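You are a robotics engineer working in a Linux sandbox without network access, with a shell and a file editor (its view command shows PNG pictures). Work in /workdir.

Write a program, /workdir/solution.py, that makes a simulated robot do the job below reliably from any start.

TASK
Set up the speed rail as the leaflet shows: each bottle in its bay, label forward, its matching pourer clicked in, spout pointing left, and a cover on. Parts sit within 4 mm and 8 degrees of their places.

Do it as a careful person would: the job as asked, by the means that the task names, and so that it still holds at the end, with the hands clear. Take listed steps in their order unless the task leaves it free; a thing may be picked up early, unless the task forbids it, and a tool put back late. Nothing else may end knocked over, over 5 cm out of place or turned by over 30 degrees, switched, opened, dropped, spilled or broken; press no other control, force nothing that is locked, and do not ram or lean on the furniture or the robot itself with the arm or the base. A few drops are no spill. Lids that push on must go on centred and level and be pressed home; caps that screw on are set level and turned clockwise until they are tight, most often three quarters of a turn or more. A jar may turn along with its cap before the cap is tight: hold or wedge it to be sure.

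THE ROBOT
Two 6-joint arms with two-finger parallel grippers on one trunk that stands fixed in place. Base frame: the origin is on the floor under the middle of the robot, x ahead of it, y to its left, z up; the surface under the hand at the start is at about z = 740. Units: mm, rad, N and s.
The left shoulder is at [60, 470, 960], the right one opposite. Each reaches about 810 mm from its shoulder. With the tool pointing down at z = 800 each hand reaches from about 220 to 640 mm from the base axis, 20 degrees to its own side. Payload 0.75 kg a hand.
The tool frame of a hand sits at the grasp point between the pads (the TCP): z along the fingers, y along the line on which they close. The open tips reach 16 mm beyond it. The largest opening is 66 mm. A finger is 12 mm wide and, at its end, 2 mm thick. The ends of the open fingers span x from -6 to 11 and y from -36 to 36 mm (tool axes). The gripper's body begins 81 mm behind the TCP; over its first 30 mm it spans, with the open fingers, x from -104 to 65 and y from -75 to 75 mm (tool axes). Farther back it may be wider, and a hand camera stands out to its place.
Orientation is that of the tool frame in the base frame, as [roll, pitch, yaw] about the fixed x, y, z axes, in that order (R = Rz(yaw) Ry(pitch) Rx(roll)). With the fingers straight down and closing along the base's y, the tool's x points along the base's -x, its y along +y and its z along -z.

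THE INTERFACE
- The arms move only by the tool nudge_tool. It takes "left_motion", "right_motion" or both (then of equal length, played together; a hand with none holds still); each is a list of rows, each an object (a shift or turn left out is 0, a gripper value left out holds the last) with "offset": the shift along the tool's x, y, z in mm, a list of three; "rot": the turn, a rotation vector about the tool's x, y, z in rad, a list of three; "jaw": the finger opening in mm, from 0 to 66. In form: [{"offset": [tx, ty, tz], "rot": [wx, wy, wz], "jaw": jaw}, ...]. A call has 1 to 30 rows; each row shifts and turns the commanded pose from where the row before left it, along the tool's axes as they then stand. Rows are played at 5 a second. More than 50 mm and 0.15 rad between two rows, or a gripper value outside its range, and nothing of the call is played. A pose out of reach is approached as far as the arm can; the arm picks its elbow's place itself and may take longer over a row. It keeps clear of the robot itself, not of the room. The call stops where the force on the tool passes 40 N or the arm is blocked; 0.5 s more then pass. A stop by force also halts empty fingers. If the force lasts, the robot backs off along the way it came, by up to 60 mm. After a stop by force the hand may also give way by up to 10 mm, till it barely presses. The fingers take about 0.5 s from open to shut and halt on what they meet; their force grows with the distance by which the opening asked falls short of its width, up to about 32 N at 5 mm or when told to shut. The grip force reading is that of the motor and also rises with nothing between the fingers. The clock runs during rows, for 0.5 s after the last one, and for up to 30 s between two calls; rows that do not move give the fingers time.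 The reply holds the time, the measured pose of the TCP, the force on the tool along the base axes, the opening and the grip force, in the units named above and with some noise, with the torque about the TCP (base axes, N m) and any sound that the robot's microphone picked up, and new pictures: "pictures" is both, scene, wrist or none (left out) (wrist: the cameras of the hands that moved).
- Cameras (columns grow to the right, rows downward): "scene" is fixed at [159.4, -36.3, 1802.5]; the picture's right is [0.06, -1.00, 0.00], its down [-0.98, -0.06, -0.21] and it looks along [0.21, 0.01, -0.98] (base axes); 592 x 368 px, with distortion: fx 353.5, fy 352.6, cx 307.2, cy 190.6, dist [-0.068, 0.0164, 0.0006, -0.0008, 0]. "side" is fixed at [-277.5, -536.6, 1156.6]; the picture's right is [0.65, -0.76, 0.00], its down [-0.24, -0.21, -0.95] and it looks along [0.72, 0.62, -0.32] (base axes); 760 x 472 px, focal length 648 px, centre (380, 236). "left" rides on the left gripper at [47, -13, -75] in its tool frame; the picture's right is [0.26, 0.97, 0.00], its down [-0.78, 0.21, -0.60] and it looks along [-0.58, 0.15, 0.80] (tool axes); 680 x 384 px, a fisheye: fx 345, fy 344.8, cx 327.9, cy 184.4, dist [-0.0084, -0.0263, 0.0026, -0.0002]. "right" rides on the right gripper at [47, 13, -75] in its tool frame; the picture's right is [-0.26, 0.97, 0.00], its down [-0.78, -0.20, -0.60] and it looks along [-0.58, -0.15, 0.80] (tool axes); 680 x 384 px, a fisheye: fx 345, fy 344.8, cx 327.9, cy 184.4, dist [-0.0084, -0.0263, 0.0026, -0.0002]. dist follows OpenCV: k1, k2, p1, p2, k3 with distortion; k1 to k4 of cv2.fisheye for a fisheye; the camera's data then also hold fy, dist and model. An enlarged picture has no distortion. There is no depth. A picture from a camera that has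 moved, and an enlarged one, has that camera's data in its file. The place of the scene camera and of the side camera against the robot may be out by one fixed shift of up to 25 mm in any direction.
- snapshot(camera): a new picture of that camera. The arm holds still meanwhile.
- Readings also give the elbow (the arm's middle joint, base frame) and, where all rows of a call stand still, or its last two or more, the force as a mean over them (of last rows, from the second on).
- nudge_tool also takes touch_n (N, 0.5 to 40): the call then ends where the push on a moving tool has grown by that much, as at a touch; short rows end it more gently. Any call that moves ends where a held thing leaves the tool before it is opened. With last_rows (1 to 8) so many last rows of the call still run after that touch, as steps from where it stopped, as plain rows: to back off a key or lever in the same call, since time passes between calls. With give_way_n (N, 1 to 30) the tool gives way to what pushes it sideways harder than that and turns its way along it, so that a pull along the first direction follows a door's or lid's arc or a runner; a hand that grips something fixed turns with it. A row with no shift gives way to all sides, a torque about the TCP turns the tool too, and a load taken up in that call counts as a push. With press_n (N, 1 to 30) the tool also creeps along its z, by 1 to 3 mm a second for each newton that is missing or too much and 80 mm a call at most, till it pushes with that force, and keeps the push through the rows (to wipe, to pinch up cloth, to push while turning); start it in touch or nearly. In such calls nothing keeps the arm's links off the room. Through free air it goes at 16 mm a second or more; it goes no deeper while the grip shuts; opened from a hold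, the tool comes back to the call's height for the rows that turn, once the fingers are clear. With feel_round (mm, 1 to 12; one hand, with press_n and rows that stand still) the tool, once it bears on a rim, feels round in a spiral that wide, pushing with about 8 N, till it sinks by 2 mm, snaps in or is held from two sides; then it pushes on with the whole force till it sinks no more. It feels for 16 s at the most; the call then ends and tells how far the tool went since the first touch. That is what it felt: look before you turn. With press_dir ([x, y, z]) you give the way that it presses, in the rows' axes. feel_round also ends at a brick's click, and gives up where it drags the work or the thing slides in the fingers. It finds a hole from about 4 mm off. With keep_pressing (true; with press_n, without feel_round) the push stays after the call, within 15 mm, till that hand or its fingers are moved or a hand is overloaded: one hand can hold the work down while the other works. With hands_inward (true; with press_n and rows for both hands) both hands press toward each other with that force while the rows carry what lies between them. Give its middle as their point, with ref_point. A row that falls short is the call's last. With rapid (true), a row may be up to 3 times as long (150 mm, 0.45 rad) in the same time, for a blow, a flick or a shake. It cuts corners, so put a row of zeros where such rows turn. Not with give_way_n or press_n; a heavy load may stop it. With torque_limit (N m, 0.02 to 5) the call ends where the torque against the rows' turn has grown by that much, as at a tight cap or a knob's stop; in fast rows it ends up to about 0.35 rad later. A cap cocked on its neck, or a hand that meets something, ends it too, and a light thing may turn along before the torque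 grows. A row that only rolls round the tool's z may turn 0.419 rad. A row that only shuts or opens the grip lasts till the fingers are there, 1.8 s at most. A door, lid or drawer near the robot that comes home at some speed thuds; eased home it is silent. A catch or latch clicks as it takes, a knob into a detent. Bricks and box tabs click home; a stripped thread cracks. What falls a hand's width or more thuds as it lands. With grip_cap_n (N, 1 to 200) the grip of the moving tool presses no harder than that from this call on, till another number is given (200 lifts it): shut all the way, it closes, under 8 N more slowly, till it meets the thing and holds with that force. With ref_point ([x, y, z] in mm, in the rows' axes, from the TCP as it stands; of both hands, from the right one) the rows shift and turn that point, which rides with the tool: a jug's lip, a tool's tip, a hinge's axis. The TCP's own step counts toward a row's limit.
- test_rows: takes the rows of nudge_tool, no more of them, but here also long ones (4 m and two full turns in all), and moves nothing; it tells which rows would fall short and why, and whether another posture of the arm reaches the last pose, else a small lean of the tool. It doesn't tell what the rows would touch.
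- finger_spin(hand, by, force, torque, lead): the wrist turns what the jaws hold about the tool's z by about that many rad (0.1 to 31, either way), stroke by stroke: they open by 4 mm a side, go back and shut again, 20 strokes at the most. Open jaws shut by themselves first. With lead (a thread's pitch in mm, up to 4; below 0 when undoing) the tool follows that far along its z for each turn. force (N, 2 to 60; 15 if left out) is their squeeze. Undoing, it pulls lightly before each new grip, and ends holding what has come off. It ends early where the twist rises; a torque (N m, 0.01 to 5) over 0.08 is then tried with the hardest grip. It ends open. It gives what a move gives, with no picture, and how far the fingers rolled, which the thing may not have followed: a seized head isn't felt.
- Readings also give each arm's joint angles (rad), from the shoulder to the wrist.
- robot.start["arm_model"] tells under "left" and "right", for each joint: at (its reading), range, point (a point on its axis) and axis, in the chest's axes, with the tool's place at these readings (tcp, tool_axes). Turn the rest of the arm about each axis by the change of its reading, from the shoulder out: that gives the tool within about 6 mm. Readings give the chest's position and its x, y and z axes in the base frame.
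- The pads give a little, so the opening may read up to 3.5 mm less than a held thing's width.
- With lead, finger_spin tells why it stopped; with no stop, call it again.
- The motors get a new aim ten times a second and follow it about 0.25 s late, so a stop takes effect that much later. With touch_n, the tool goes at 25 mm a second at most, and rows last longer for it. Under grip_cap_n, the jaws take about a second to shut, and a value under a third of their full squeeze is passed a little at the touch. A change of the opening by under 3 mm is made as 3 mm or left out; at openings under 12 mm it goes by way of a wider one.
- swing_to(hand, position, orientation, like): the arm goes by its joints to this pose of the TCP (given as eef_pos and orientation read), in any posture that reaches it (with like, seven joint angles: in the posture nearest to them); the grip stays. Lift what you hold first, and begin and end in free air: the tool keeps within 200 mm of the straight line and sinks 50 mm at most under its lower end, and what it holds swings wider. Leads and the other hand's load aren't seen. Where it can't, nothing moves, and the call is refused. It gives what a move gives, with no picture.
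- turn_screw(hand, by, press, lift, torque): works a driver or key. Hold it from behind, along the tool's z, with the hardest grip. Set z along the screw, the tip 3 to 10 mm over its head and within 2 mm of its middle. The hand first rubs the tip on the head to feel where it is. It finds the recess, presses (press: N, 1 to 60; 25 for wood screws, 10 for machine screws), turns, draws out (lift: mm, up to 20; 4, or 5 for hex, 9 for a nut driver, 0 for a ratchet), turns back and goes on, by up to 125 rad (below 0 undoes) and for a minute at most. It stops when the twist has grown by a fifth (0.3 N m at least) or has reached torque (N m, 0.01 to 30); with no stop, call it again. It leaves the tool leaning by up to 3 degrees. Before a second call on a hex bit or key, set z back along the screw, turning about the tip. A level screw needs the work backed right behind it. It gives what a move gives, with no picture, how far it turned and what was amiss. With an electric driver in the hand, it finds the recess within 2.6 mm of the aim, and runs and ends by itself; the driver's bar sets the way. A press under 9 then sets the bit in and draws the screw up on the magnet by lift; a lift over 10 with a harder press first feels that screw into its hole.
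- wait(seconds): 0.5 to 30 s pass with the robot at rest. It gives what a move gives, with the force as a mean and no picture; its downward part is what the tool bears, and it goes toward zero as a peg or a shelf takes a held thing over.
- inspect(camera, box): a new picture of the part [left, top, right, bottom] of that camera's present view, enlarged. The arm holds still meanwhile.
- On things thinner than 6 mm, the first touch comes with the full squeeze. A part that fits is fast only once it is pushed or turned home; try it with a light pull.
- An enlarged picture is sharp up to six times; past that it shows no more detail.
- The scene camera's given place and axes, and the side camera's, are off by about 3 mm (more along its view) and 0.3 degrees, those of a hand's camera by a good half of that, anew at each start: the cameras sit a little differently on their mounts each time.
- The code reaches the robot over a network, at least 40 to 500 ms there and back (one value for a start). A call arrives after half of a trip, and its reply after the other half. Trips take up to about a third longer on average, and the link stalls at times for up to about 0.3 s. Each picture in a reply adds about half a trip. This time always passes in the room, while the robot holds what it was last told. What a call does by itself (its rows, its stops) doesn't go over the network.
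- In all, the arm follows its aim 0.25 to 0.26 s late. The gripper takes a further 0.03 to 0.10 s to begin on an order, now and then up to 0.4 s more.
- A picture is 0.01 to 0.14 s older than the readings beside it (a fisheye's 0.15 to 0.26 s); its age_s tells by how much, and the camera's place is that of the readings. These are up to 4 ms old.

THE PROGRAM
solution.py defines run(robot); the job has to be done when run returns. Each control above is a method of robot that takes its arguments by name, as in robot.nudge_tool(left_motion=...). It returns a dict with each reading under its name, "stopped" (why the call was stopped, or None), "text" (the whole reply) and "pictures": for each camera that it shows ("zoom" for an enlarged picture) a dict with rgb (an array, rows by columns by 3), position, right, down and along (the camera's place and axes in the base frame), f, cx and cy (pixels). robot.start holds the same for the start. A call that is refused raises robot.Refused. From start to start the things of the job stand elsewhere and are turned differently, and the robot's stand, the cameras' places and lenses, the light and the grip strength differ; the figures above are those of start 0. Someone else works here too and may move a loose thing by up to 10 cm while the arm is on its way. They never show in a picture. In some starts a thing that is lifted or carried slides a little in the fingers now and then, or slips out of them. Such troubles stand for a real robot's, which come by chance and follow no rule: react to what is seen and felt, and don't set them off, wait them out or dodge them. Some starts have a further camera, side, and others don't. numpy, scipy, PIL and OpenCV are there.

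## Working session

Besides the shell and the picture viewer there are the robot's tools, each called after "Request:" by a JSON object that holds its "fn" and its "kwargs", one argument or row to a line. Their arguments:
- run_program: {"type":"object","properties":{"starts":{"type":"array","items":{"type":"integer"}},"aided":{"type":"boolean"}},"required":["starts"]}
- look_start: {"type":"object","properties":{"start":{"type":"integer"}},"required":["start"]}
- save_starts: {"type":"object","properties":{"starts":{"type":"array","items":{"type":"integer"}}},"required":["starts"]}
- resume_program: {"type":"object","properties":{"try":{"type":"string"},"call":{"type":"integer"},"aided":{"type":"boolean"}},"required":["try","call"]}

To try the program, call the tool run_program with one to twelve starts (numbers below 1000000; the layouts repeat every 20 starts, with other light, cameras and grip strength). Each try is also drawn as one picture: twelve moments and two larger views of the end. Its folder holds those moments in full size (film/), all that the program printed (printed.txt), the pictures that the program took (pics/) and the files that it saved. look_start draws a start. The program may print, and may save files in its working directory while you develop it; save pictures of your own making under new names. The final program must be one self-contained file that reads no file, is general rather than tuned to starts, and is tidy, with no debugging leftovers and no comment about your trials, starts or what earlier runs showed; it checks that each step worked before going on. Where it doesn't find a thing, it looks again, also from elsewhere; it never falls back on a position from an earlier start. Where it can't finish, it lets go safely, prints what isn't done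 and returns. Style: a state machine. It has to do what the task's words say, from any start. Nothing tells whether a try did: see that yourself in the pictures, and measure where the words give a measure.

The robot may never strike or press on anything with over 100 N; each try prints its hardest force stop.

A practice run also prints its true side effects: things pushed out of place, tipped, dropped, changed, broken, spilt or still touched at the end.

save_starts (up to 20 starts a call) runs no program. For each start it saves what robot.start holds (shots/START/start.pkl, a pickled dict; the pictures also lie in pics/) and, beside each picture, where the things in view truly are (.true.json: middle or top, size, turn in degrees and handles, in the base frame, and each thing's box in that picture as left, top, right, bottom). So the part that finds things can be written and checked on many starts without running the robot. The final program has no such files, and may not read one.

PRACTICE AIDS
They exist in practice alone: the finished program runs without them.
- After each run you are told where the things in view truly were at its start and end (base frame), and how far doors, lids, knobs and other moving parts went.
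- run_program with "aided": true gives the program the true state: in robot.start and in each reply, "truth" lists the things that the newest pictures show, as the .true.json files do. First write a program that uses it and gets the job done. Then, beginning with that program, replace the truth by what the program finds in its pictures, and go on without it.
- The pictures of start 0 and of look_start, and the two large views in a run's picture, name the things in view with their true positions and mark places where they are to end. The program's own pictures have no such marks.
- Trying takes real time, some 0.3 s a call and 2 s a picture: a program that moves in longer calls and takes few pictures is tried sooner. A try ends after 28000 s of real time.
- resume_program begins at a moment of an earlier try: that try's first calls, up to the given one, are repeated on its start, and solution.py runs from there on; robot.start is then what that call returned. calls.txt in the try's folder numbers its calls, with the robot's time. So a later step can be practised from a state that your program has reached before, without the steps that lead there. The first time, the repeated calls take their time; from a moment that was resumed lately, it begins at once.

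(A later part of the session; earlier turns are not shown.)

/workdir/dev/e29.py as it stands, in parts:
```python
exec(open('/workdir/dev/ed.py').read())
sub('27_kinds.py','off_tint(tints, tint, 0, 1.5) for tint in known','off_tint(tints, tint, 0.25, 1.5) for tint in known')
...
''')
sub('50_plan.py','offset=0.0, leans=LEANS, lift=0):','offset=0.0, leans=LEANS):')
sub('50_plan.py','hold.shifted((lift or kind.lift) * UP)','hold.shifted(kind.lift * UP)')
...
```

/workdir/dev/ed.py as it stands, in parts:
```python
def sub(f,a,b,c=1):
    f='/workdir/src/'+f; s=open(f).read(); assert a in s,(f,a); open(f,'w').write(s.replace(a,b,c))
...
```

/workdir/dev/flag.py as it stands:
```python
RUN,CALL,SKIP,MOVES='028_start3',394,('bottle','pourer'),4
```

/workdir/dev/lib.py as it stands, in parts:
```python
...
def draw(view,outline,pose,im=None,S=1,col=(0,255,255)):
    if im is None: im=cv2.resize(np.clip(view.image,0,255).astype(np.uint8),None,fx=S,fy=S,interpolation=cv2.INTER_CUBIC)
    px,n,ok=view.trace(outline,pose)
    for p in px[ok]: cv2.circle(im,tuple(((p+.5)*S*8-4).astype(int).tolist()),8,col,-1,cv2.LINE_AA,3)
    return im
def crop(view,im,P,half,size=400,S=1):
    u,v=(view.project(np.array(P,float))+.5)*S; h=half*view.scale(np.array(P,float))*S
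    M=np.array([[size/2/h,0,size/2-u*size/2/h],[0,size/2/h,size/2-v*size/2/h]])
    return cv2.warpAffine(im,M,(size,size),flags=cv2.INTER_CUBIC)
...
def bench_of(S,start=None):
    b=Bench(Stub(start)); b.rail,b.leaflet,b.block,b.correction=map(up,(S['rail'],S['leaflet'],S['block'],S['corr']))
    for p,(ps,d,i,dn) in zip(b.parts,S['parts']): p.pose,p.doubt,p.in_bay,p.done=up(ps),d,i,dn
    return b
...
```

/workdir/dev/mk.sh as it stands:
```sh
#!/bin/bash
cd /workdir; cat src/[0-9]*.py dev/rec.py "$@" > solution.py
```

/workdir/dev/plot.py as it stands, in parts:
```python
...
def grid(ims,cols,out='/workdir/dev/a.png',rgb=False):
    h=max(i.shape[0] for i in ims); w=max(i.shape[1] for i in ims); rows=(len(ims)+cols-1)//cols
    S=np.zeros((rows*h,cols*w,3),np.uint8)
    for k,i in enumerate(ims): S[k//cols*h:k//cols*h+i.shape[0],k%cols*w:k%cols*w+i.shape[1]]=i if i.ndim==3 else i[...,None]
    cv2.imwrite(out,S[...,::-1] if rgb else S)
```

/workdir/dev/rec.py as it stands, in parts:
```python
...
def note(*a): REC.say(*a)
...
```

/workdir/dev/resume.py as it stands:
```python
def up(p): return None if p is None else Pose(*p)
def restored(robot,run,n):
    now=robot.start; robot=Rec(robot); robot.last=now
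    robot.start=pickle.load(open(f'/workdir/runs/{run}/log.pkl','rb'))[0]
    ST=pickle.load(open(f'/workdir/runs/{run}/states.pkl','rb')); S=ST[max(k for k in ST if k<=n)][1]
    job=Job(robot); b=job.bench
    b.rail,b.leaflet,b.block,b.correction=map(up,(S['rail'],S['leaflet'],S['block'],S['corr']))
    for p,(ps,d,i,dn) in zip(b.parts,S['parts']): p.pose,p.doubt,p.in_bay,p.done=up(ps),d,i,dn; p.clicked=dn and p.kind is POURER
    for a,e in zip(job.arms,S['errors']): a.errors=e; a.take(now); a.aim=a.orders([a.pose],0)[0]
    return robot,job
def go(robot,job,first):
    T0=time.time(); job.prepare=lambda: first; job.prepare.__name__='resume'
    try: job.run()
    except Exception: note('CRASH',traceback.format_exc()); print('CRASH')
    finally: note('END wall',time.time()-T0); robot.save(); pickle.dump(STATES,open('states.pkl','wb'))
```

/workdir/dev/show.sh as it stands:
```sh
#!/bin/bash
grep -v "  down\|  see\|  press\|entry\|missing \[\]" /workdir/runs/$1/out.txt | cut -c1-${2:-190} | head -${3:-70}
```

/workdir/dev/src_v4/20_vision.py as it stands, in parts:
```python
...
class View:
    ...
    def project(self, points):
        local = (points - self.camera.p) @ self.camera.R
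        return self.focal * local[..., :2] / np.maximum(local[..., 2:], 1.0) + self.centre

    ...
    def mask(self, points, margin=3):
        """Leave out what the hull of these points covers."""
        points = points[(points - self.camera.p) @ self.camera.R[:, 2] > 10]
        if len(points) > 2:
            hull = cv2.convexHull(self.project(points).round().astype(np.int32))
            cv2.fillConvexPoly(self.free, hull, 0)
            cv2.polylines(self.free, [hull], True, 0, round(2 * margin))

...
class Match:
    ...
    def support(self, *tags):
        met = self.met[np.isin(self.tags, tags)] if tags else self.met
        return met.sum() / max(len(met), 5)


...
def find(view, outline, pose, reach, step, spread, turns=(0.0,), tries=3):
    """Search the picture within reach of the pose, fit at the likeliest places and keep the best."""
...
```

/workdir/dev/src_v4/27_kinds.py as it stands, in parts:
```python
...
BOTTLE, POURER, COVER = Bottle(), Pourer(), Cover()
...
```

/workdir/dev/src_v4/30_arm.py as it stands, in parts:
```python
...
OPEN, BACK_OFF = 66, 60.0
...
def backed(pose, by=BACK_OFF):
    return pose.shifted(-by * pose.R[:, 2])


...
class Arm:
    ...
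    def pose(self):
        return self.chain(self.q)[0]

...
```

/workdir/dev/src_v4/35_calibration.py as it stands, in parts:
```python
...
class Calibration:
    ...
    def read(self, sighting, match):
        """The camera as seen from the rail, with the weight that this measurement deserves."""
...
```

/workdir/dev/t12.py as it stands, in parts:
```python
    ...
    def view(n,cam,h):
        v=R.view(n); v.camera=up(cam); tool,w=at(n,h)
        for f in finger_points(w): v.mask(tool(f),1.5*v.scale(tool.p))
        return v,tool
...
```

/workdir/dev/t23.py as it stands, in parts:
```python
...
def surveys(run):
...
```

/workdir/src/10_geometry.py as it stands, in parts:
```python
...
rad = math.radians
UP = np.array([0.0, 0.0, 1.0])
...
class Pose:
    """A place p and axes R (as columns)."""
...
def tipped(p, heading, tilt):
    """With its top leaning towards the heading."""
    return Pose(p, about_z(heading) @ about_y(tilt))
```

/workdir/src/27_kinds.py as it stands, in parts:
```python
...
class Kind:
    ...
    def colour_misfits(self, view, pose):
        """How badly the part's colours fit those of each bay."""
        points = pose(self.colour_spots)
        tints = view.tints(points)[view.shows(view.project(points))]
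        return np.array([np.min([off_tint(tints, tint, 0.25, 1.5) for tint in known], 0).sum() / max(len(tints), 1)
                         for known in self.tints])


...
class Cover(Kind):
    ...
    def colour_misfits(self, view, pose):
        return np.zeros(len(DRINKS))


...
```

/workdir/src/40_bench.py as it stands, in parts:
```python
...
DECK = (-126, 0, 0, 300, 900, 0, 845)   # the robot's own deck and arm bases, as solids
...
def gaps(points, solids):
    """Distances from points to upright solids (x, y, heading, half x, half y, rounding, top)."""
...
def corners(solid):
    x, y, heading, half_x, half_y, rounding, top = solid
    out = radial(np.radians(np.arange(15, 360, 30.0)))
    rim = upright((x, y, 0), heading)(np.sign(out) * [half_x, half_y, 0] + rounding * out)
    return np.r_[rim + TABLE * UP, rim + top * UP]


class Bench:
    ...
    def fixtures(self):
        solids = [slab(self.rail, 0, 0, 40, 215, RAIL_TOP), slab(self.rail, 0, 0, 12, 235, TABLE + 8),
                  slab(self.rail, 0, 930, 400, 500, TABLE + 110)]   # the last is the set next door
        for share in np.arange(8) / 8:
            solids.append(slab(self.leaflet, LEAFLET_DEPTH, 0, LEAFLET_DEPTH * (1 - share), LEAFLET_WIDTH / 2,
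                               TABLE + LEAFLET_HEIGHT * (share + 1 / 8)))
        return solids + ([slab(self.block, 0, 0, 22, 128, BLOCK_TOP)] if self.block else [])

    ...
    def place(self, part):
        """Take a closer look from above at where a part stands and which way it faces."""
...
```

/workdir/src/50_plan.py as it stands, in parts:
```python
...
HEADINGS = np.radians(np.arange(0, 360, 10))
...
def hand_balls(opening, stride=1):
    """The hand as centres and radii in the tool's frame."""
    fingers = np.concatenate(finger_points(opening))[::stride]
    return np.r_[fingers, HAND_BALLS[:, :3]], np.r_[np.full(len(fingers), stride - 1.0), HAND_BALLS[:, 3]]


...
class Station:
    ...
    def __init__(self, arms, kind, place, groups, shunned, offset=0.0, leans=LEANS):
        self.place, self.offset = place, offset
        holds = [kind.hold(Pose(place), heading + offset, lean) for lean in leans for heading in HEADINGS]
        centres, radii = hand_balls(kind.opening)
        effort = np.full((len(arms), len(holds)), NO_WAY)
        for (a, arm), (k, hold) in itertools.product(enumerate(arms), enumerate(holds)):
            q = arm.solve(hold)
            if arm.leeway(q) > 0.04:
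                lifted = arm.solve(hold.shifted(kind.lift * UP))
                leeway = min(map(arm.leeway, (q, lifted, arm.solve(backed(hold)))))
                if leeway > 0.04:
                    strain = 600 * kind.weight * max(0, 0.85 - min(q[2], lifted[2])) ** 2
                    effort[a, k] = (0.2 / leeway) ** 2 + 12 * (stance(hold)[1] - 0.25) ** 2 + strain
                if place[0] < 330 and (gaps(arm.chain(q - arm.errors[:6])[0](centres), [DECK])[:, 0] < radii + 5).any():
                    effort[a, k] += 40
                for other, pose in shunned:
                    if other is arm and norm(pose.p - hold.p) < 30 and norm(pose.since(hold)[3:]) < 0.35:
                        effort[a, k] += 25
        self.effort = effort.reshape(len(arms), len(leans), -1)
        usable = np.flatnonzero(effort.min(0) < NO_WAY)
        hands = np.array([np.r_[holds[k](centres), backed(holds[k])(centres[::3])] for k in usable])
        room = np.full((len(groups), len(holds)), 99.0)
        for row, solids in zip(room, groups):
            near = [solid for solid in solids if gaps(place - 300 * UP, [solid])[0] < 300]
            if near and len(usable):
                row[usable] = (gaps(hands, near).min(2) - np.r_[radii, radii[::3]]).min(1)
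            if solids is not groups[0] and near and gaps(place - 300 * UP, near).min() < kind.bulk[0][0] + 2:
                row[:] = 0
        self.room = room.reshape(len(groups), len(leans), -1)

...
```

```bash
cd /workdir; cat > dev/e30.py <<'E'
exec(open('/workdir/dev/ed.py').read())
sub('50_plan.py','''        centres, radii = hand_balls(kind.opening)
        effort = np.full(''','''        (centres, radii), (rough, rough_radii) = hand_balls(kind.opening), hand_balls(kind.opening, 3)
        centres, radii = np.r_[centres, rough - BACK_OFF * UP], np.r_[radii, rough_radii]   # there, and backed off
        effort = np.full(''')
sub('50_plan.py','''        hands = np.array([np.r_[holds[k](centres), backed(holds[k])(centres[::3])] for k in usable])
''','''        hands = np.array([holds[k](centres) for k in usable])
''')
sub('50_plan.py','''(gaps(hands, near).min(2) - np.r_[radii, radii[::3]]).min(1)''','''(gaps(hands, near).min(2) - radii).min(1)''')
sub('50_plan.py','''if place[0] < 330 and (gaps''','''if place[0] < 380 and (gaps''')
E
cat dev/ed.py; python3 dev/e30.py
cat > dev/main_r2.py <<'E'
def run(robot):
    robot,job=restored(robot,RUN,CALL)
    for p in job.bench.parts:
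        if p.kind is POURER and RUN.startswith('029'): p.in_bay=p.clicked=False
        if not p.in_bay: p.pose=None; p.done=False
        if p.kind.name in SKIP and not p.in_bay: p.done=True
    _choose=job.choose; N=[0]
    def choose():
        note('parts',[(str(p),p.pose.p.round().tolist(),'LIES') for p in job.bench.parts if p.pose and p.pose.lies])
        if N[0]>=MOVES: return None
        s=_choose(); N[0]+= s==job.pick; return s
    job.choose=choose
    go(robot,job,job.survey)
E
grep "LANDED" runs/029_start6/out.txt | head -4 | cut -c1-400
echo "RUN,CALL,SKIP,MOVES='029_start6',505,(),5" > dev/flag.py; dev/mk.sh dev/flag.py dev/resume.py dev/main_r2.py; python3 -c "import solution"
```

```text
def sub(f,a,b,c=1):
    f='/workdir/src/'+f; s=open(f).read(); assert a in s,(f,a); open(f,'w').write(s.replace(a,b,c))
def between_(f,a,b,new):
    f='/workdir/src/'+f; s=open(f).read(); i=s.index(a); j=s.index(b,i) if b else len(s); open(f,'w').write(s[:i]+new+s[j:])
[481] LANDED [('red pourer', [295.0, -114.0, 762.0], 19.0, 67)]
[505] LANDED [('red pourer', [295.0, -114.0, 762.0], 19.0, 67)]
[534] LANDED [('red pourer', [295.0, -114.0, 762.0], 19.0, 67)]
[557] LANDED [('blue pourer', [380.0, 187.0, 762.0], 164.0, 67), ('red pourer', [295.0, -114.0, 762.0], 19.0, 67)]
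```

```bash
cd /workdir; echo "RUN,CALL,SKIP,MOVES='029_start6',557,(),5" > dev/flag.py; dev/mk.sh dev/flag.py dev/resume.py dev/main_r2.py; python3 -c "import solution"
```

```text
(no output)
```

Request:
{"fn": "resume_program", "kwargs": {
  "try": "029_start6",
  "call": 557,
  "aided": true
}}

```text
start 6: the program ran to its end; ended at 1343 s after 301 calls; force stops 0; side effects: none; picture: runs/034_start6/film.png
truly, at the start (base frame, mm): gin batch bottle middle [614.0, -290.0, 820.0], turned 135.0 degrees; dust cover middle [376.0, -135.0, 771.0], turned 86.0 degrees; rum batch bottle middle [374.0, 339.0, 820.0], turned 89.0 degrees; dust cover middle [231.0, -40.0, 771.0], turned -179.0 degrees; lime batch bottle middle [482.0, -279.0, 820.0], turned -36.0 degrees; dust cover middle [367.0, -56.0, 771.0], turned -147.0 degrees; syrup batch bottle middle [576.0, 372.0, 820.0], turned 2.0 degrees; dust cover middle [308.0, -161.0, 771.0], turned 75.0 degrees; berry batch bottle middle [293.0, 397.0, 820.0], turned -67.0 degrees; dust cover middle [349.0, -293.0, 771.0], turned -147.0 degrees; blue pourer middle [315.0, 160.0, 789.0], turned -66.0 degrees; red pourer middle [305.0, 57.0, 789.0], turned -146.0 degrees; green pourer middle [325.0, 264.0, 789.0], turned -21.0 degrees; yellow pourer middle [320.0, 212.0, 789.0], turned -96.0 degrees; purple pourer middle [310.0, 109.0, 789.0], turned -116.0 degrees; pourer block middle [315.0, 160.0, 756.0], turned -96.0 degrees
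truly, at the end (base frame, mm): gin batch bottle middle [461.0, 210.0, 824.0], turned -90.0 degrees; dust cover middle [376.0, -135.0, 771.0], turned 86.0 degrees; rum batch bottle middle [459.0, 126.0, 824.0], turned -87.0 degrees; dust cover middle [231.0, -40.0, 771.0], turned -179.0 degrees; lime batch bottle middle [461.0, 43.0, 824.0], turned -90.0 degrees; dust cover middle [367.0, -56.0, 771.0], turned -147.0 degrees; syrup batch bottle middle [460.0, -43.0, 824.0], turned -90.0 degrees; dust cover middle [309.0, -162.0, 771.0], turned 75.0 degrees; berry batch bottle middle [462.0, -128.0, 824.0], turned -89.0 degrees; dust cover middle [349.0, -293.0, 771.0], turned -147.0 degrees; blue pourer middle [380.0, 187.0, 762.0], turned 164.0 degrees; red pourer middle [459.0, 126.0, 921.0], turned -91.0 degrees; green pourer middle [325.0, 267.0, 789.0], turned -21.0 degrees; yellow pourer middle [247.0, 214.0, 781.0], turned -103.0 degrees; purple pourer middle [462.0, -128.0, 921.0], turned -87.0 degrees; ice strainer middle [250.0, 650.0, 765.0], turned 90.0 degrees
truly, parts that move: light switch rocker turns from -7 (shut) to 7 (open) degrees: 7 at the start, 7 to 7 on the way, 7 at the end
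Not done: the gin pourer.
Not done: the lime pourer.
Not done: the syrup pourer.
Not done: the gin cover.
Not done: the rum cover.
Not done: the lime cover.
Not done: the syrup cover.
Not done: the berry cover.
```

```bash
cd /workdir; dev/show.sh 034_start6 200 90
```

```text
[12] missing ['gin pourer', 'syrup pourer']
[52] searched ['gin pourer: None no truth', 'syrup pourer: None no truth']
[52] parts [('rum pourer', [308.0, -108.0, 756.0], 'LIES')]
[52] MOVE rum pourer right [-138.67   20.   -141.33] [ 308.48 -107.57  755.53] [306.47 -35.66 755.53] False
[56] sight 0.0 rum pourer: [13.12  5.91 14.03] 22±180
[56] parts [('rum pourer', [308.0, -108.0, 759.0], 'LIES')]
[56] MOVE rum pourer right [-138.62   30.     88.62] [ 308.12 -108.09  759.33] [300.5  -13.27 759.33] False
[59] sight 0.0 rum pourer: [14.32  5.82 12.71] 22±180
[68] at hold [ 0.06  0.79 -0.24]
[69] grip 24.0 33.1 [0.57 1.34 1.56] rum pourer: [13.32  5.82 11.71] 29±180
[70] lifted 24.0 [-0.16  0.38 43.43]
[75] in hand [0.19 0.16 0.97] [-0.2   1.45  0.  ] was [-6.68  7.88 11.37] 26.9 tilt 66 now [-6.48  8.04 12.34] 26.1 tilt 66
[92] sight 0.0 rum pourer: [-6.55  8.24 14.84] 29±180
[103] missing ['gin pourer', 'syrup pourer']
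[143] searched ['gin pourer: [-193.82  355.     10.38] -42±180', 'syrup pourer: [104.77 257.5   -7.2 ] -16±180']
[143] parts [('gin pourer', [186.0, 542.0, 756.0], 'LIES'), ('rum pourer', [299.0, -14.0, 760.0], 'LIES'), ('syrup pourer', [352.0, 471.0, 757.0], 'LIES')]
[143] MOVE rum pourer right [-48.95 -20.   158.95] [299.45 -13.76 760.14] [308.19  54.57 772.  ] False
[145] sight 0.0 rum pourer: [-6.06  7.97 13.43] 30±180
[150] at hold [0.55 0.68 0.41]
[151] grip 24.0 32.8 [1.16 1.67 0.3 ] rum pourer: [-8.06  4.97 13.43] 32±180
[152] lifted 24.0 [ 0.25  0.31 42.07]
[156] in hand [-1.02 -0.33 -2.11] [ 0.93 -1.38 -0.  ] was [ 3.59 -3.38  4.65] 13.6 tilt 2 now [ 2.57 -3.71  2.54] 13.6 tilt 2
[174] sight 1.0 rum pourer: [ 4.28 -3.59  1.98] -3±1
[186] parts [('gin pourer', [186.0, 542.0, 756.0], 'LIES'), ('syrup pourer', [352.0, 471.0, 757.0], 'LIES')]
[186] MOVE berry pourer right [80.   24.   39.01] [315.28 104.83 772.07] [ 463.   -133.34  904.3 ] True
[190] sight 4.8 berry pourer: [ 3.58 -3.52  1.73] -0±5
[193] sight 9.16 berry pourer: [ 4.29 -3.28  1.95] -0±5
[196] sight 1.0 berry pourer: [ 4.13 -3.11  1.94] -2±1
[196] parts [('gin pourer', [186.0, 542.0, 756.0], 'LIES'), ('syrup pourer', [352.0, 471.0, 757.0], 'LIES')]
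[196] MOVE rum pourer left [-100.     12.     -5.37] [308.28  56.41 774.28] [464.99 118.49 904.3 ] True
[202] sight 1.0 rum pourer: [ 4.7  -3.39 -0.54] 0±1
[209] at hold [-0.88 -0.13 -0.09]
[210] grip 24.0 32.7 [-0.45  0.38 -0.12] rum pourer: [ 4.7  -3.39 -0.54] 0±1
[211] lifted 24.0 [-0.22  1.82 41.  ]
[214] sight 1.74 rum bottle: [ 6.03 -6.2   1.19] -1±2
[217] in hand [ 0.19 -0.44  0.66] [ 0.32 -0.17 -1.41] was [ 5.08 -6.61  1.58] 0.4 tilt 1 now [ 5.27 -7.05  2.23] -1.0 tilt 1
[227] in hand [ 0.34  0.27 -0.05] [-0.12 -0.11 -1.02] was [ 4.91 -7.06  1.38] -0.8 tilt 1 now [ 5.25 -6.79  1.33] -1.8 tilt 1
[239] sight 1.0 rum pourer: [ 4.93 -6.75  1.14] 0±1
[239] CHECK rum pourer [-1.1   0.45  1.14] 0.03 ([459.0, 126.0, 904.3], 89.0, 0)
[251] parts [('gin pourer', [186.0, 542.0, 756.0], 'LIES'), ('syrup pourer', [352.0, 471.0, 757.0], 'LIES')]
[251] MOVE berry pourer right [60.   24.   39.58] [314.13 104.89 774.24] [ 463.   -133.34  904.3 ] True
[255] sight 1.0 berry pourer: [ 2.98 -4.77  0.4 ] -1±1
[260] at hold [ 0.46 -0.33 -0.12]
[261] grip 24.0 32.9 [1.2  1.11 0.24] berry pourer: [ 1.98 -5.77  0.4 ] -2±1
[262] lifted 24.0 [ 1.24 -0.1  40.41]
[265] sight 1.51 berry bottle: [ 1.48 -7.1   1.49] -1±2
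[268] in hand [-1.23  0.43  0.24] [-0.3  -0.65 -0.89] was [ 2.   -8.93  0.41] -1.9 tilt 0 now [ 0.77 -8.5   0.65] -2.8 tilt 0
[279] in hand [-0.15  2.11  1.78] [ 0.28  0.28 -0.98] was [ 0.87 -8.44  0.19] -3.0 tilt 1 now [ 0.73 -6.33  1.97] -4.0 tilt 1
[290] sight 1.0 berry pourer: [ 1.99 -5.68  1.65] -2±1
[290] CHECK berry pourer [0.51 0.43 1.65] 1.96 ([462.0, -128.0, 904.3], 93.0, 0)
[301] parts [('gin pourer', [186.0, 542.0, 756.0], 'LIES'), ('syrup pourer', [352.0, 471.0, 757.0], 'LIES')]
[301] END wall 586.31
```

View /workdir/runs/034_start6/film.png

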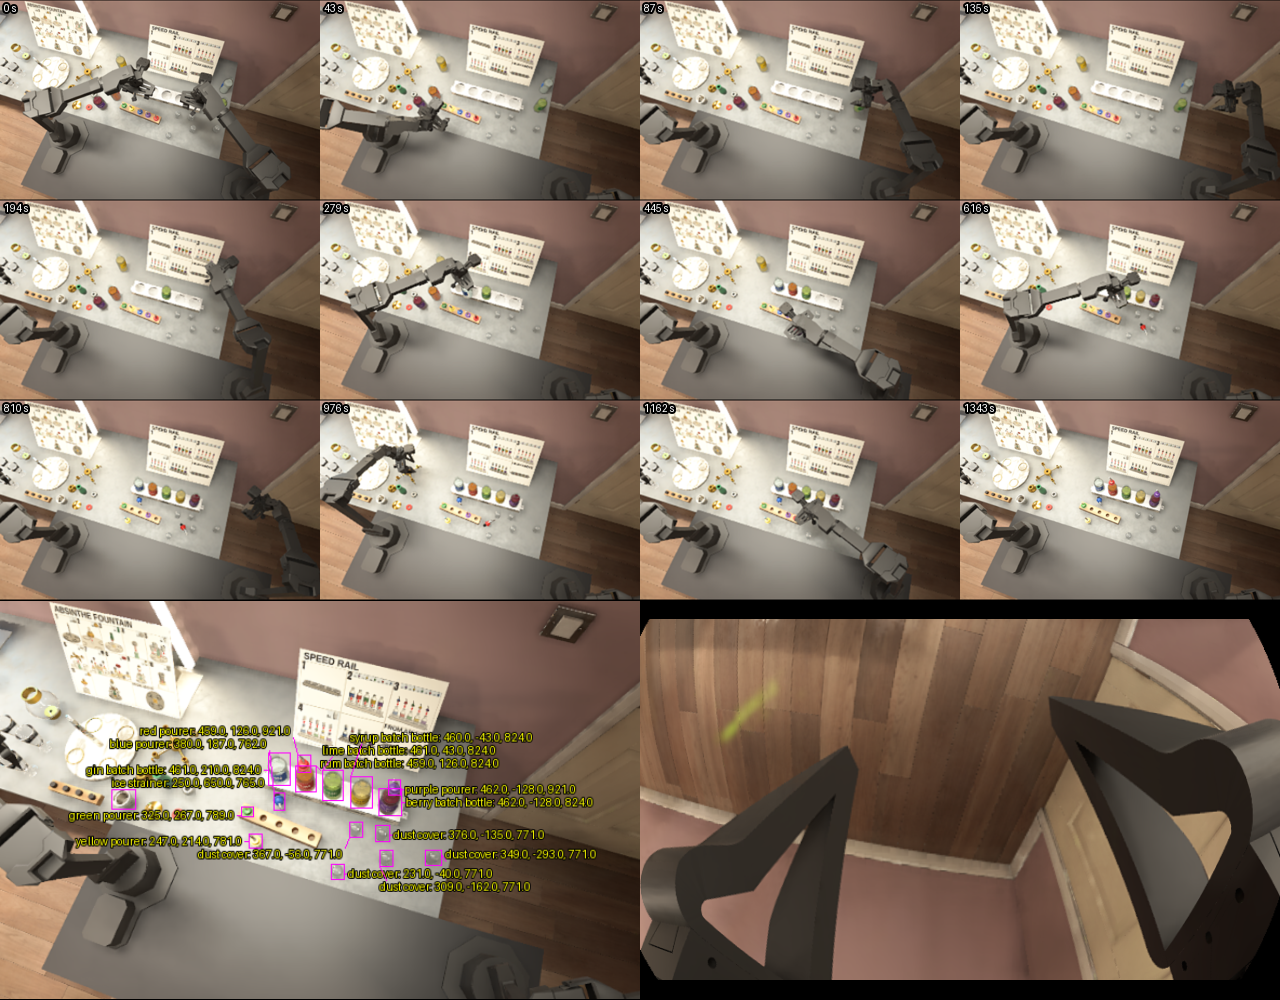

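```bash
cd /workdir; cat dev/t23.py | head -30; cat dev/t24.py; cat dev/lib.py
```

```text
exec(open('/workdir/dev/lib.py').read())
def surveys(run):
    R=Run(run); ST=pickle.load(open(R.dir+'/states.pkl','rb'))
    ns=[n for n in R.files if R.log[n-1][2]['camera']=='scene' and n>70]; groups=[]
    for n in ns:
        if groups and n==groups[-1][-1]+1: groups[-1].append(n)
        else: groups.append([n])
    out=[]
    for g in groups:
        boxes=[R.log[n-1][2]['box'] for n in g]; w=np.array([b[2]-b[0] for b in boxes])
        big=g[-9:]
        if len(big)<9: continue
        S=ST[min([k for k in ST if k>=g[-1]] or [max(ST)])][1]
        T={}
        for n in g:
            for t in R.log[n-1][3]['truth']: T[(t['name'],round(t['centre'][0]/20),round(t['centre'][1]/20))]=t
        out.append((big,S,list(T.values())))
    return R,out
if __name__=='__main__':
    ims=[]
    for run in sys.argv[1:]:
        R,out=surveys(run); big,S,T=out[-1]; print(run,len(out),big)
        V=[R.view(n,up(S['corr'])) for n in big]
        for t in T:
            if t['tilt']>3 and t['centre'][2]>700:
                print('  ',t['name'],t['centre'],t['yaw'],t['tilt'])
                if 'pourer' in t['name']:
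                    P=np.array(t['centre'],float); v=min(V,key=lambda v:np.abs(v.project(P)/v.size-.5).max())
                    ims.append(crop(v,np.clip(v.image,0,255).astype(np.uint8),P,60,280)[...,::-1])
    if ims: grid(ims,6)
exec(open('/workdir/dev/t23.py').read().split("if __name__")[0])
import time
MID={BOTTLE:80,COVER:31,POURER:16.7}
if __name__=='__main__':
  ims=[]
  for arg in sys.argv[1:]:
    run,names,*ix=arg.split(':'); R,out=surveys(run); big,S,T=out[int(ix[0]) if ix else -1]; b=bench_of(S)
    V=[R.view(n,up(S['corr'])) for n in big]
    for v in V:
        for s in b.fixtures()[:2]+b.fixtures()[3:]: v.mask(corners(s))
    for kind in (BOTTLE,POURER,COVER):
        if kind.name[0] not in names: continue
        L=[t for t in T if kind.name in t['name'] and 'block' not in t['name'] and t['tilt']>30 and t['centre'][2]>700]
        t0=time.time(); F=b.lying(kind,V,len(L)+2); print(run,kind.name,len(L),'lying; time %.0f'%(time.time()-t0))
        for v,m in F:
            c=m.pose([0,0,MID[kind]]); d=min([c-t['centre'] for t in L],key=norm,default=np.full(3,99.))
            print('   sup %.2f'%(m.support()),' '.join(f'{t}{m.support(t):.2f}' for t in dict.fromkeys(m.tags.tolist())),c.round(),d.round() if norm(d)<25 else '-','tilt %.0f'%np.degrees(m.pose.tilt), kind.colour_misfits(v,m.pose).min().round(3) if kind.facing else '')
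            ims.append(crop(v,draw(v,kind.side,m.pose),c,100 if kind is BOTTLE else 50,200)[...,::-1])
            if norm(d)<25:
                for s in kind.solids(m.pose):
                    for u in V: u.mask(corners(s))
  grid(ims,9)
import glob, pickle, json, sys
sys.path.insert(0,'/workdir/dev')
import base as B
from plot import grid, plot
for _f in sorted(glob.glob('/workdir/src/[0-9]*.py')): exec(compile(open(_f).read(),_f,'exec'))
np.set_printoptions(precision=2, suppress=True, linewidth=200)
def draw(view,outline,pose,im=None,S=1,col=(0,255,255)):
    if im is None: im=cv2.resize(np.clip(view.image,0,255).astype(np.uint8),None,fx=S,fy=S,interpolation=cv2.INTER_CUBIC)
    px,n,ok=view.trace(outline,pose)
    for p in px[ok]: cv2.circle(im,tuple(((p+.5)*S*8-4).astype(int).tolist()),8,col,-1,cv2.LINE_AA,3)
    return im
def crop(view,im,P,half,size=400,S=1):
    u,v=(view.project(np.array(P,float))+.5)*S; h=half*view.scale(np.array(P,float))*S
    M=np.array([[size/2/h,0,size/2-u*size/2/h],[0,size/2/h,size/2-v*size/2/h]])
    return cv2.warpAffine(im,M,(size,size),flags=cv2.INTER_CUBIC)
def shapefit(make,dims,obs,reach=(2,1,.5,.3,.3,.3),sd=None):
    """obs: list of (view,pose,spread); fits dims and poses together"""
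    names=list(dims); x=np.array([dims[k] for k in names],float); x0=x.copy(); poses=[o[1] for o in obs]; n=len(x)
    sd=np.array([(sd or {}).get(k,2.) for k in names])
    for w in reach:
        H=np.zeros((n+6*len(obs),)*2); g=np.zeros(len(H)); H[:n,:n]=np.diag(sd**-2.); g[:n]=(x0-x)/sd**2
        O=make(**dict(zip(names,x))); Os=[make(**dict(zip(names,x+.01*e))) for e in np.eye(n)]; mets=[]
        for i,(v,p0,sp) in enumerate(obs):
            p=poses[i]; px,nn,ok=v.trace(O,p); width=max(w*v.scale(p.p)/1.5,.7)
            J=np.zeros((len(px),len(H)))
            for k,o in enumerate(Os): J[:,k]=((v.trace(o,p)[0]-px)*nn).sum(1)/.01
            for k,e in enumerate(np.diag([.1]*3+[.001]*3)): J[:,n+6*i+k]=((v.trace(O,p.varied(e))[0]-px)*nn).sum(1)/e.sum()
            J=J[ok]; wh,st=v.edges(px[ok],nn[ok],3*width,O.shade[ok]); W=st*np.exp(-.5*(wh/width)**2); t=W.sum(1); m=t/(t+.15); a=(W*wh).sum(1)/np.maximum(t,1e-9)
            H+=(J.T*m)@J/width**2; g+=(J.T*m)@a/width**2
            s=slice(n+6*i,n+6*i+6); H[s,s]+=np.diag(np.array(sp)**-2.); g[s]-=p.since(p0)/np.array(sp)**2
            mets.append({k:round(float(np.minimum(t,1)[O.tags[ok]==k].mean()),2) for k in dict.fromkeys(O.tags[ok].tolist())})
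        d=np.linalg.solve(H,g); x=x+d[:n]; poses=[p.varied(d[n+6*i:n+6*i+6]) for i,p in enumerate(poses)]
    return dict(zip(names,x.round(2).tolist())),poses,mets
def oldlog(run): return pickle.load(open(f'/workdir/runs/{run}/log.pkl','rb'))
class Stub:
    def __init__(s,start): s.start=start; s.next=None
    def inspect(s,**k): return s.next
def sketch(*a): pass
def note(*a): pass
def up(p): return None if p is None else Pose(*p)
class Run:
    def __init__(s,name):
        s.dir=f'/workdir/runs/{name}'; s.start,s.log,s.extra=pickle.load(open(s.dir+'/log.pkl','rb'))
        fs=sorted(glob.glob(s.dir+'/pics/*_zoom.png'),key=lambda f:int(f.split('/')[-1].split('_')[0])); idx=[i+1 for i,e in enumerate(s.log) if e[0]=='inspect']
        s.files=dict(zip(idx,fs[-len(idx):]))
    def pic(s,n):
        f=s.files[n]; d=json.load(open(f[:-4]+'.json')); d=d.get('camera',d) if isinstance(d.get('camera'),dict) else d; d['rgb']=cv2.imread(f)[...,::-1].copy(); return d
    def view(s,n,corr=Pose()): return View(s.pic(n),corr)
    def state(s): return pickle.load(open(s.dir+'/state.pkl','rb'))
def bench_of(S,start=None):
    b=Bench(Stub(start)); b.rail,b.leaflet,b.block,b.correction=map(up,(S['rail'],S['leaflet'],S['block'],S['corr']))
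    for p,(ps,d,i,dn) in zip(b.parts,S['parts']): p.pose,p.doubt,p.in_bay,p.done=up(ps),d,i,dn
    return b
def sights(runs,prefix):
    out=[]
    for run in runs:
        R=Run(run)
        for n,label,cam,ps in R.extra:
            if label.startswith(prefix) and n in R.files:
                v=R.view(n); v.camera=up(cam); o=R.log[n-1][3]; name=R.log[n-1][2]['camera']
                if name!='scene':
                    a=Arm(Stub(R.start),name); tool=v.camera@v.given.inverse()@Pose(o[name+'_eef_pos'],Rotation.from_euler('xyz',o[name+'_orientation']).as_matrix()) if name+'_eef_pos' in o else None
                    if tool:
                        for f in finger_points(o[name+'_gripper_width']): v.mask(tool(f),2.5*v.scale(tool.p))
                out.append((run,n,label,v,up(ps),o.get('truth')))
    return out
```

```bash
cd /workdir; python3 dev/t24.py 029_start6:p 029_start4:p 029_start5:p 029_start9:p
```

```text
029_start6 pourer 2 lying; time 26
   sup 0.69 left0.60 right0.67 across0.75 [ 297. -118.  762.] [ 2. -4.  0.] tilt 66 0.023
   sup 0.48 left0.41 right0.31 across0.52 [506. 216. 762.] - tilt 66 0.024
029_start4 pourer 4 lying; time 26
   sup 0.62 left0.55 right0.59 across0.66 [431. 189. 752.] [ 4. -3. -0.] tilt 109 0.013
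   sup 0.60 left0.67 right0.71 across0.52 [459. 227. 762.] [ 4. -3.  0.] tilt 66 0.011
   sup 0.53 left0.45 right0.56 across0.55 [499.  88. 751.] [ 3. -4.  0.] tilt 110 0.009
   sup 0.52 left0.53 right0.57 across0.48 [338. -45. 761.] [ 4. -3. 10.] tilt 70 0.021
029_start5 pourer 3 lying; time 26
   sup 0.70 left0.73 right0.61 across0.73 [334.  -8. 752.] [ 6.  3. -0.] tilt 108 0.023
   sup 0.58 left0.54 right0.57 across0.55 [ 590. -180.  751.] - tilt 109 0.052
   sup 0.48 left0.45 right0.46 across0.50 [567. -85. 762.] - tilt 66 0.021
   sup 0.43 left0.38 right0.60 across0.35 [449. -36. 752.] [ 4. -1.  1.] tilt 109 0.017
029_start9 pourer 1 lying; time 25
   sup 0.64 left0.71 right0.62 across0.61 [ 264. -202.  752.] [ 4. -2.  1.] tilt 109 0.026
```

View /workdir/dev/a.png

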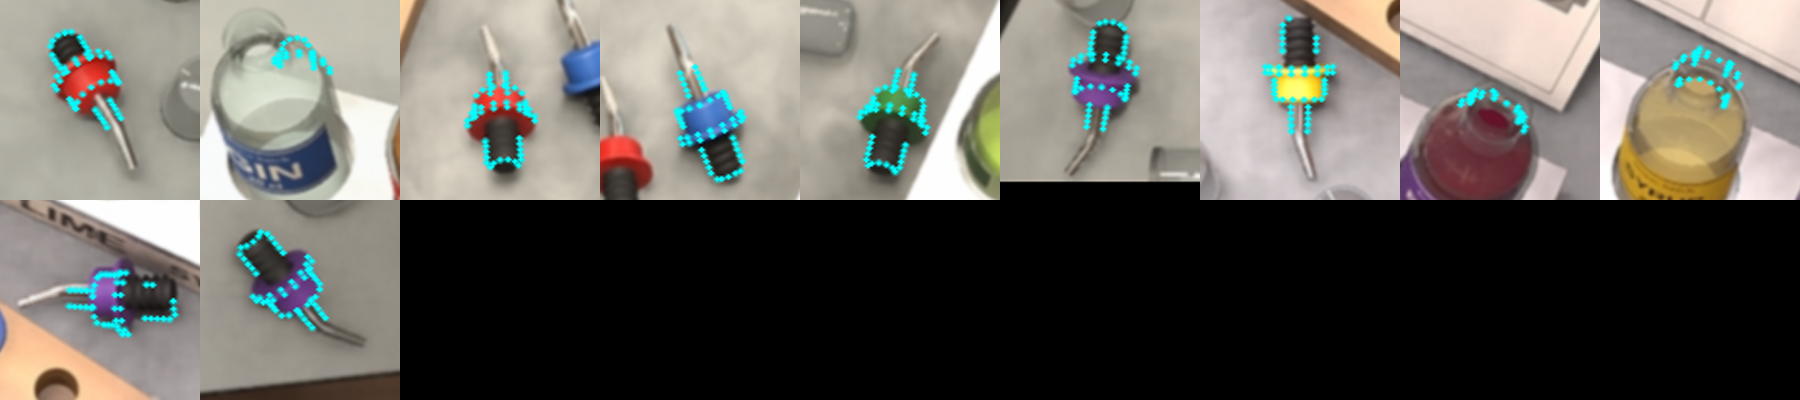

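```bash
cd /workdir; cat > dev/t32.py <<'E'
exec(open('/workdir/dev/t23.py').read().split("if __name__")[0])
R,out=surveys('029_start6'); big,S,T=out[-1]; b=bench_of(S); V=[R.view(n,up(S['corr'])) for n in big]
for v in V:
    for s in [DECK]+b.fixtures()[:2]+b.fixtures()[3:]: v.mask(corners(s))
ims=[]
for t in T:
    if t['name'] in('blue pourer','yellow pourer'):
        P=np.array(t['centre'],float); v=min(V,key=lambda v:np.abs(v.project(P)/v.size-.5).max())
        im=np.clip(v.image,0,255).astype(np.uint8); im[v.free==0]//=2
        if t['tilt']>30:
            ms=[find(v,POURER.side,tipped(P,a,rad(t['tilt']))@Pose(-16.7*UP),8,2,[10,10,.5,.003,.003,.2],tries=1) for a in HEADINGS]
            m=max(ms,key=lambda m:m.met.sum()); O=POURER.side
        else:
            m=find(v,POURER.plain,Pose(P-16.7*UP),8,2,b.LEVEL); O=POURER.plain
        print(t,m.support(),{k:round(m.support(k),2) for k in set(O.tags)},POURER.colour_misfits(v,m.pose))
        ims+= [crop(v,im,P,60,400)[...,::-1],crop(v,draw(v,O,m.pose,im.copy()),P,60,400)[...,::-1]]
grid(ims,4)
E
python3 dev/t32.py
```

```text
{'name': 'blue pourer', 'centre': [380.0, 187.0, 762.0], 'size': [34.0, 34.0, 81.0], 'yaw': 164.0, 'tilt': 67, 'foot_top_z': [725.0, 799.0]} 0.6505617454185403 {np.str_('right'): np.float64(0.55), np.str_('across'): np.float64(0.7), np.str_('left'): np.float64(0.66)} [0.02 0.28 0.23 0.26 0.2 ]
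{'name': 'yellow pourer', 'centre': [247.0, 214.0, 781.0], 'size': [34.0, 34.0, 81.0], 'yaw': -103.0, 'tilt': 0, 'foot_top_z': [740.0, 821.0]} 0.7342335646782168 {np.str_('collar'): np.float64(0.63), np.str_('flange'): np.float64(0.84)} [0.12 0.07 0.07 0.01 0.1 ]
```

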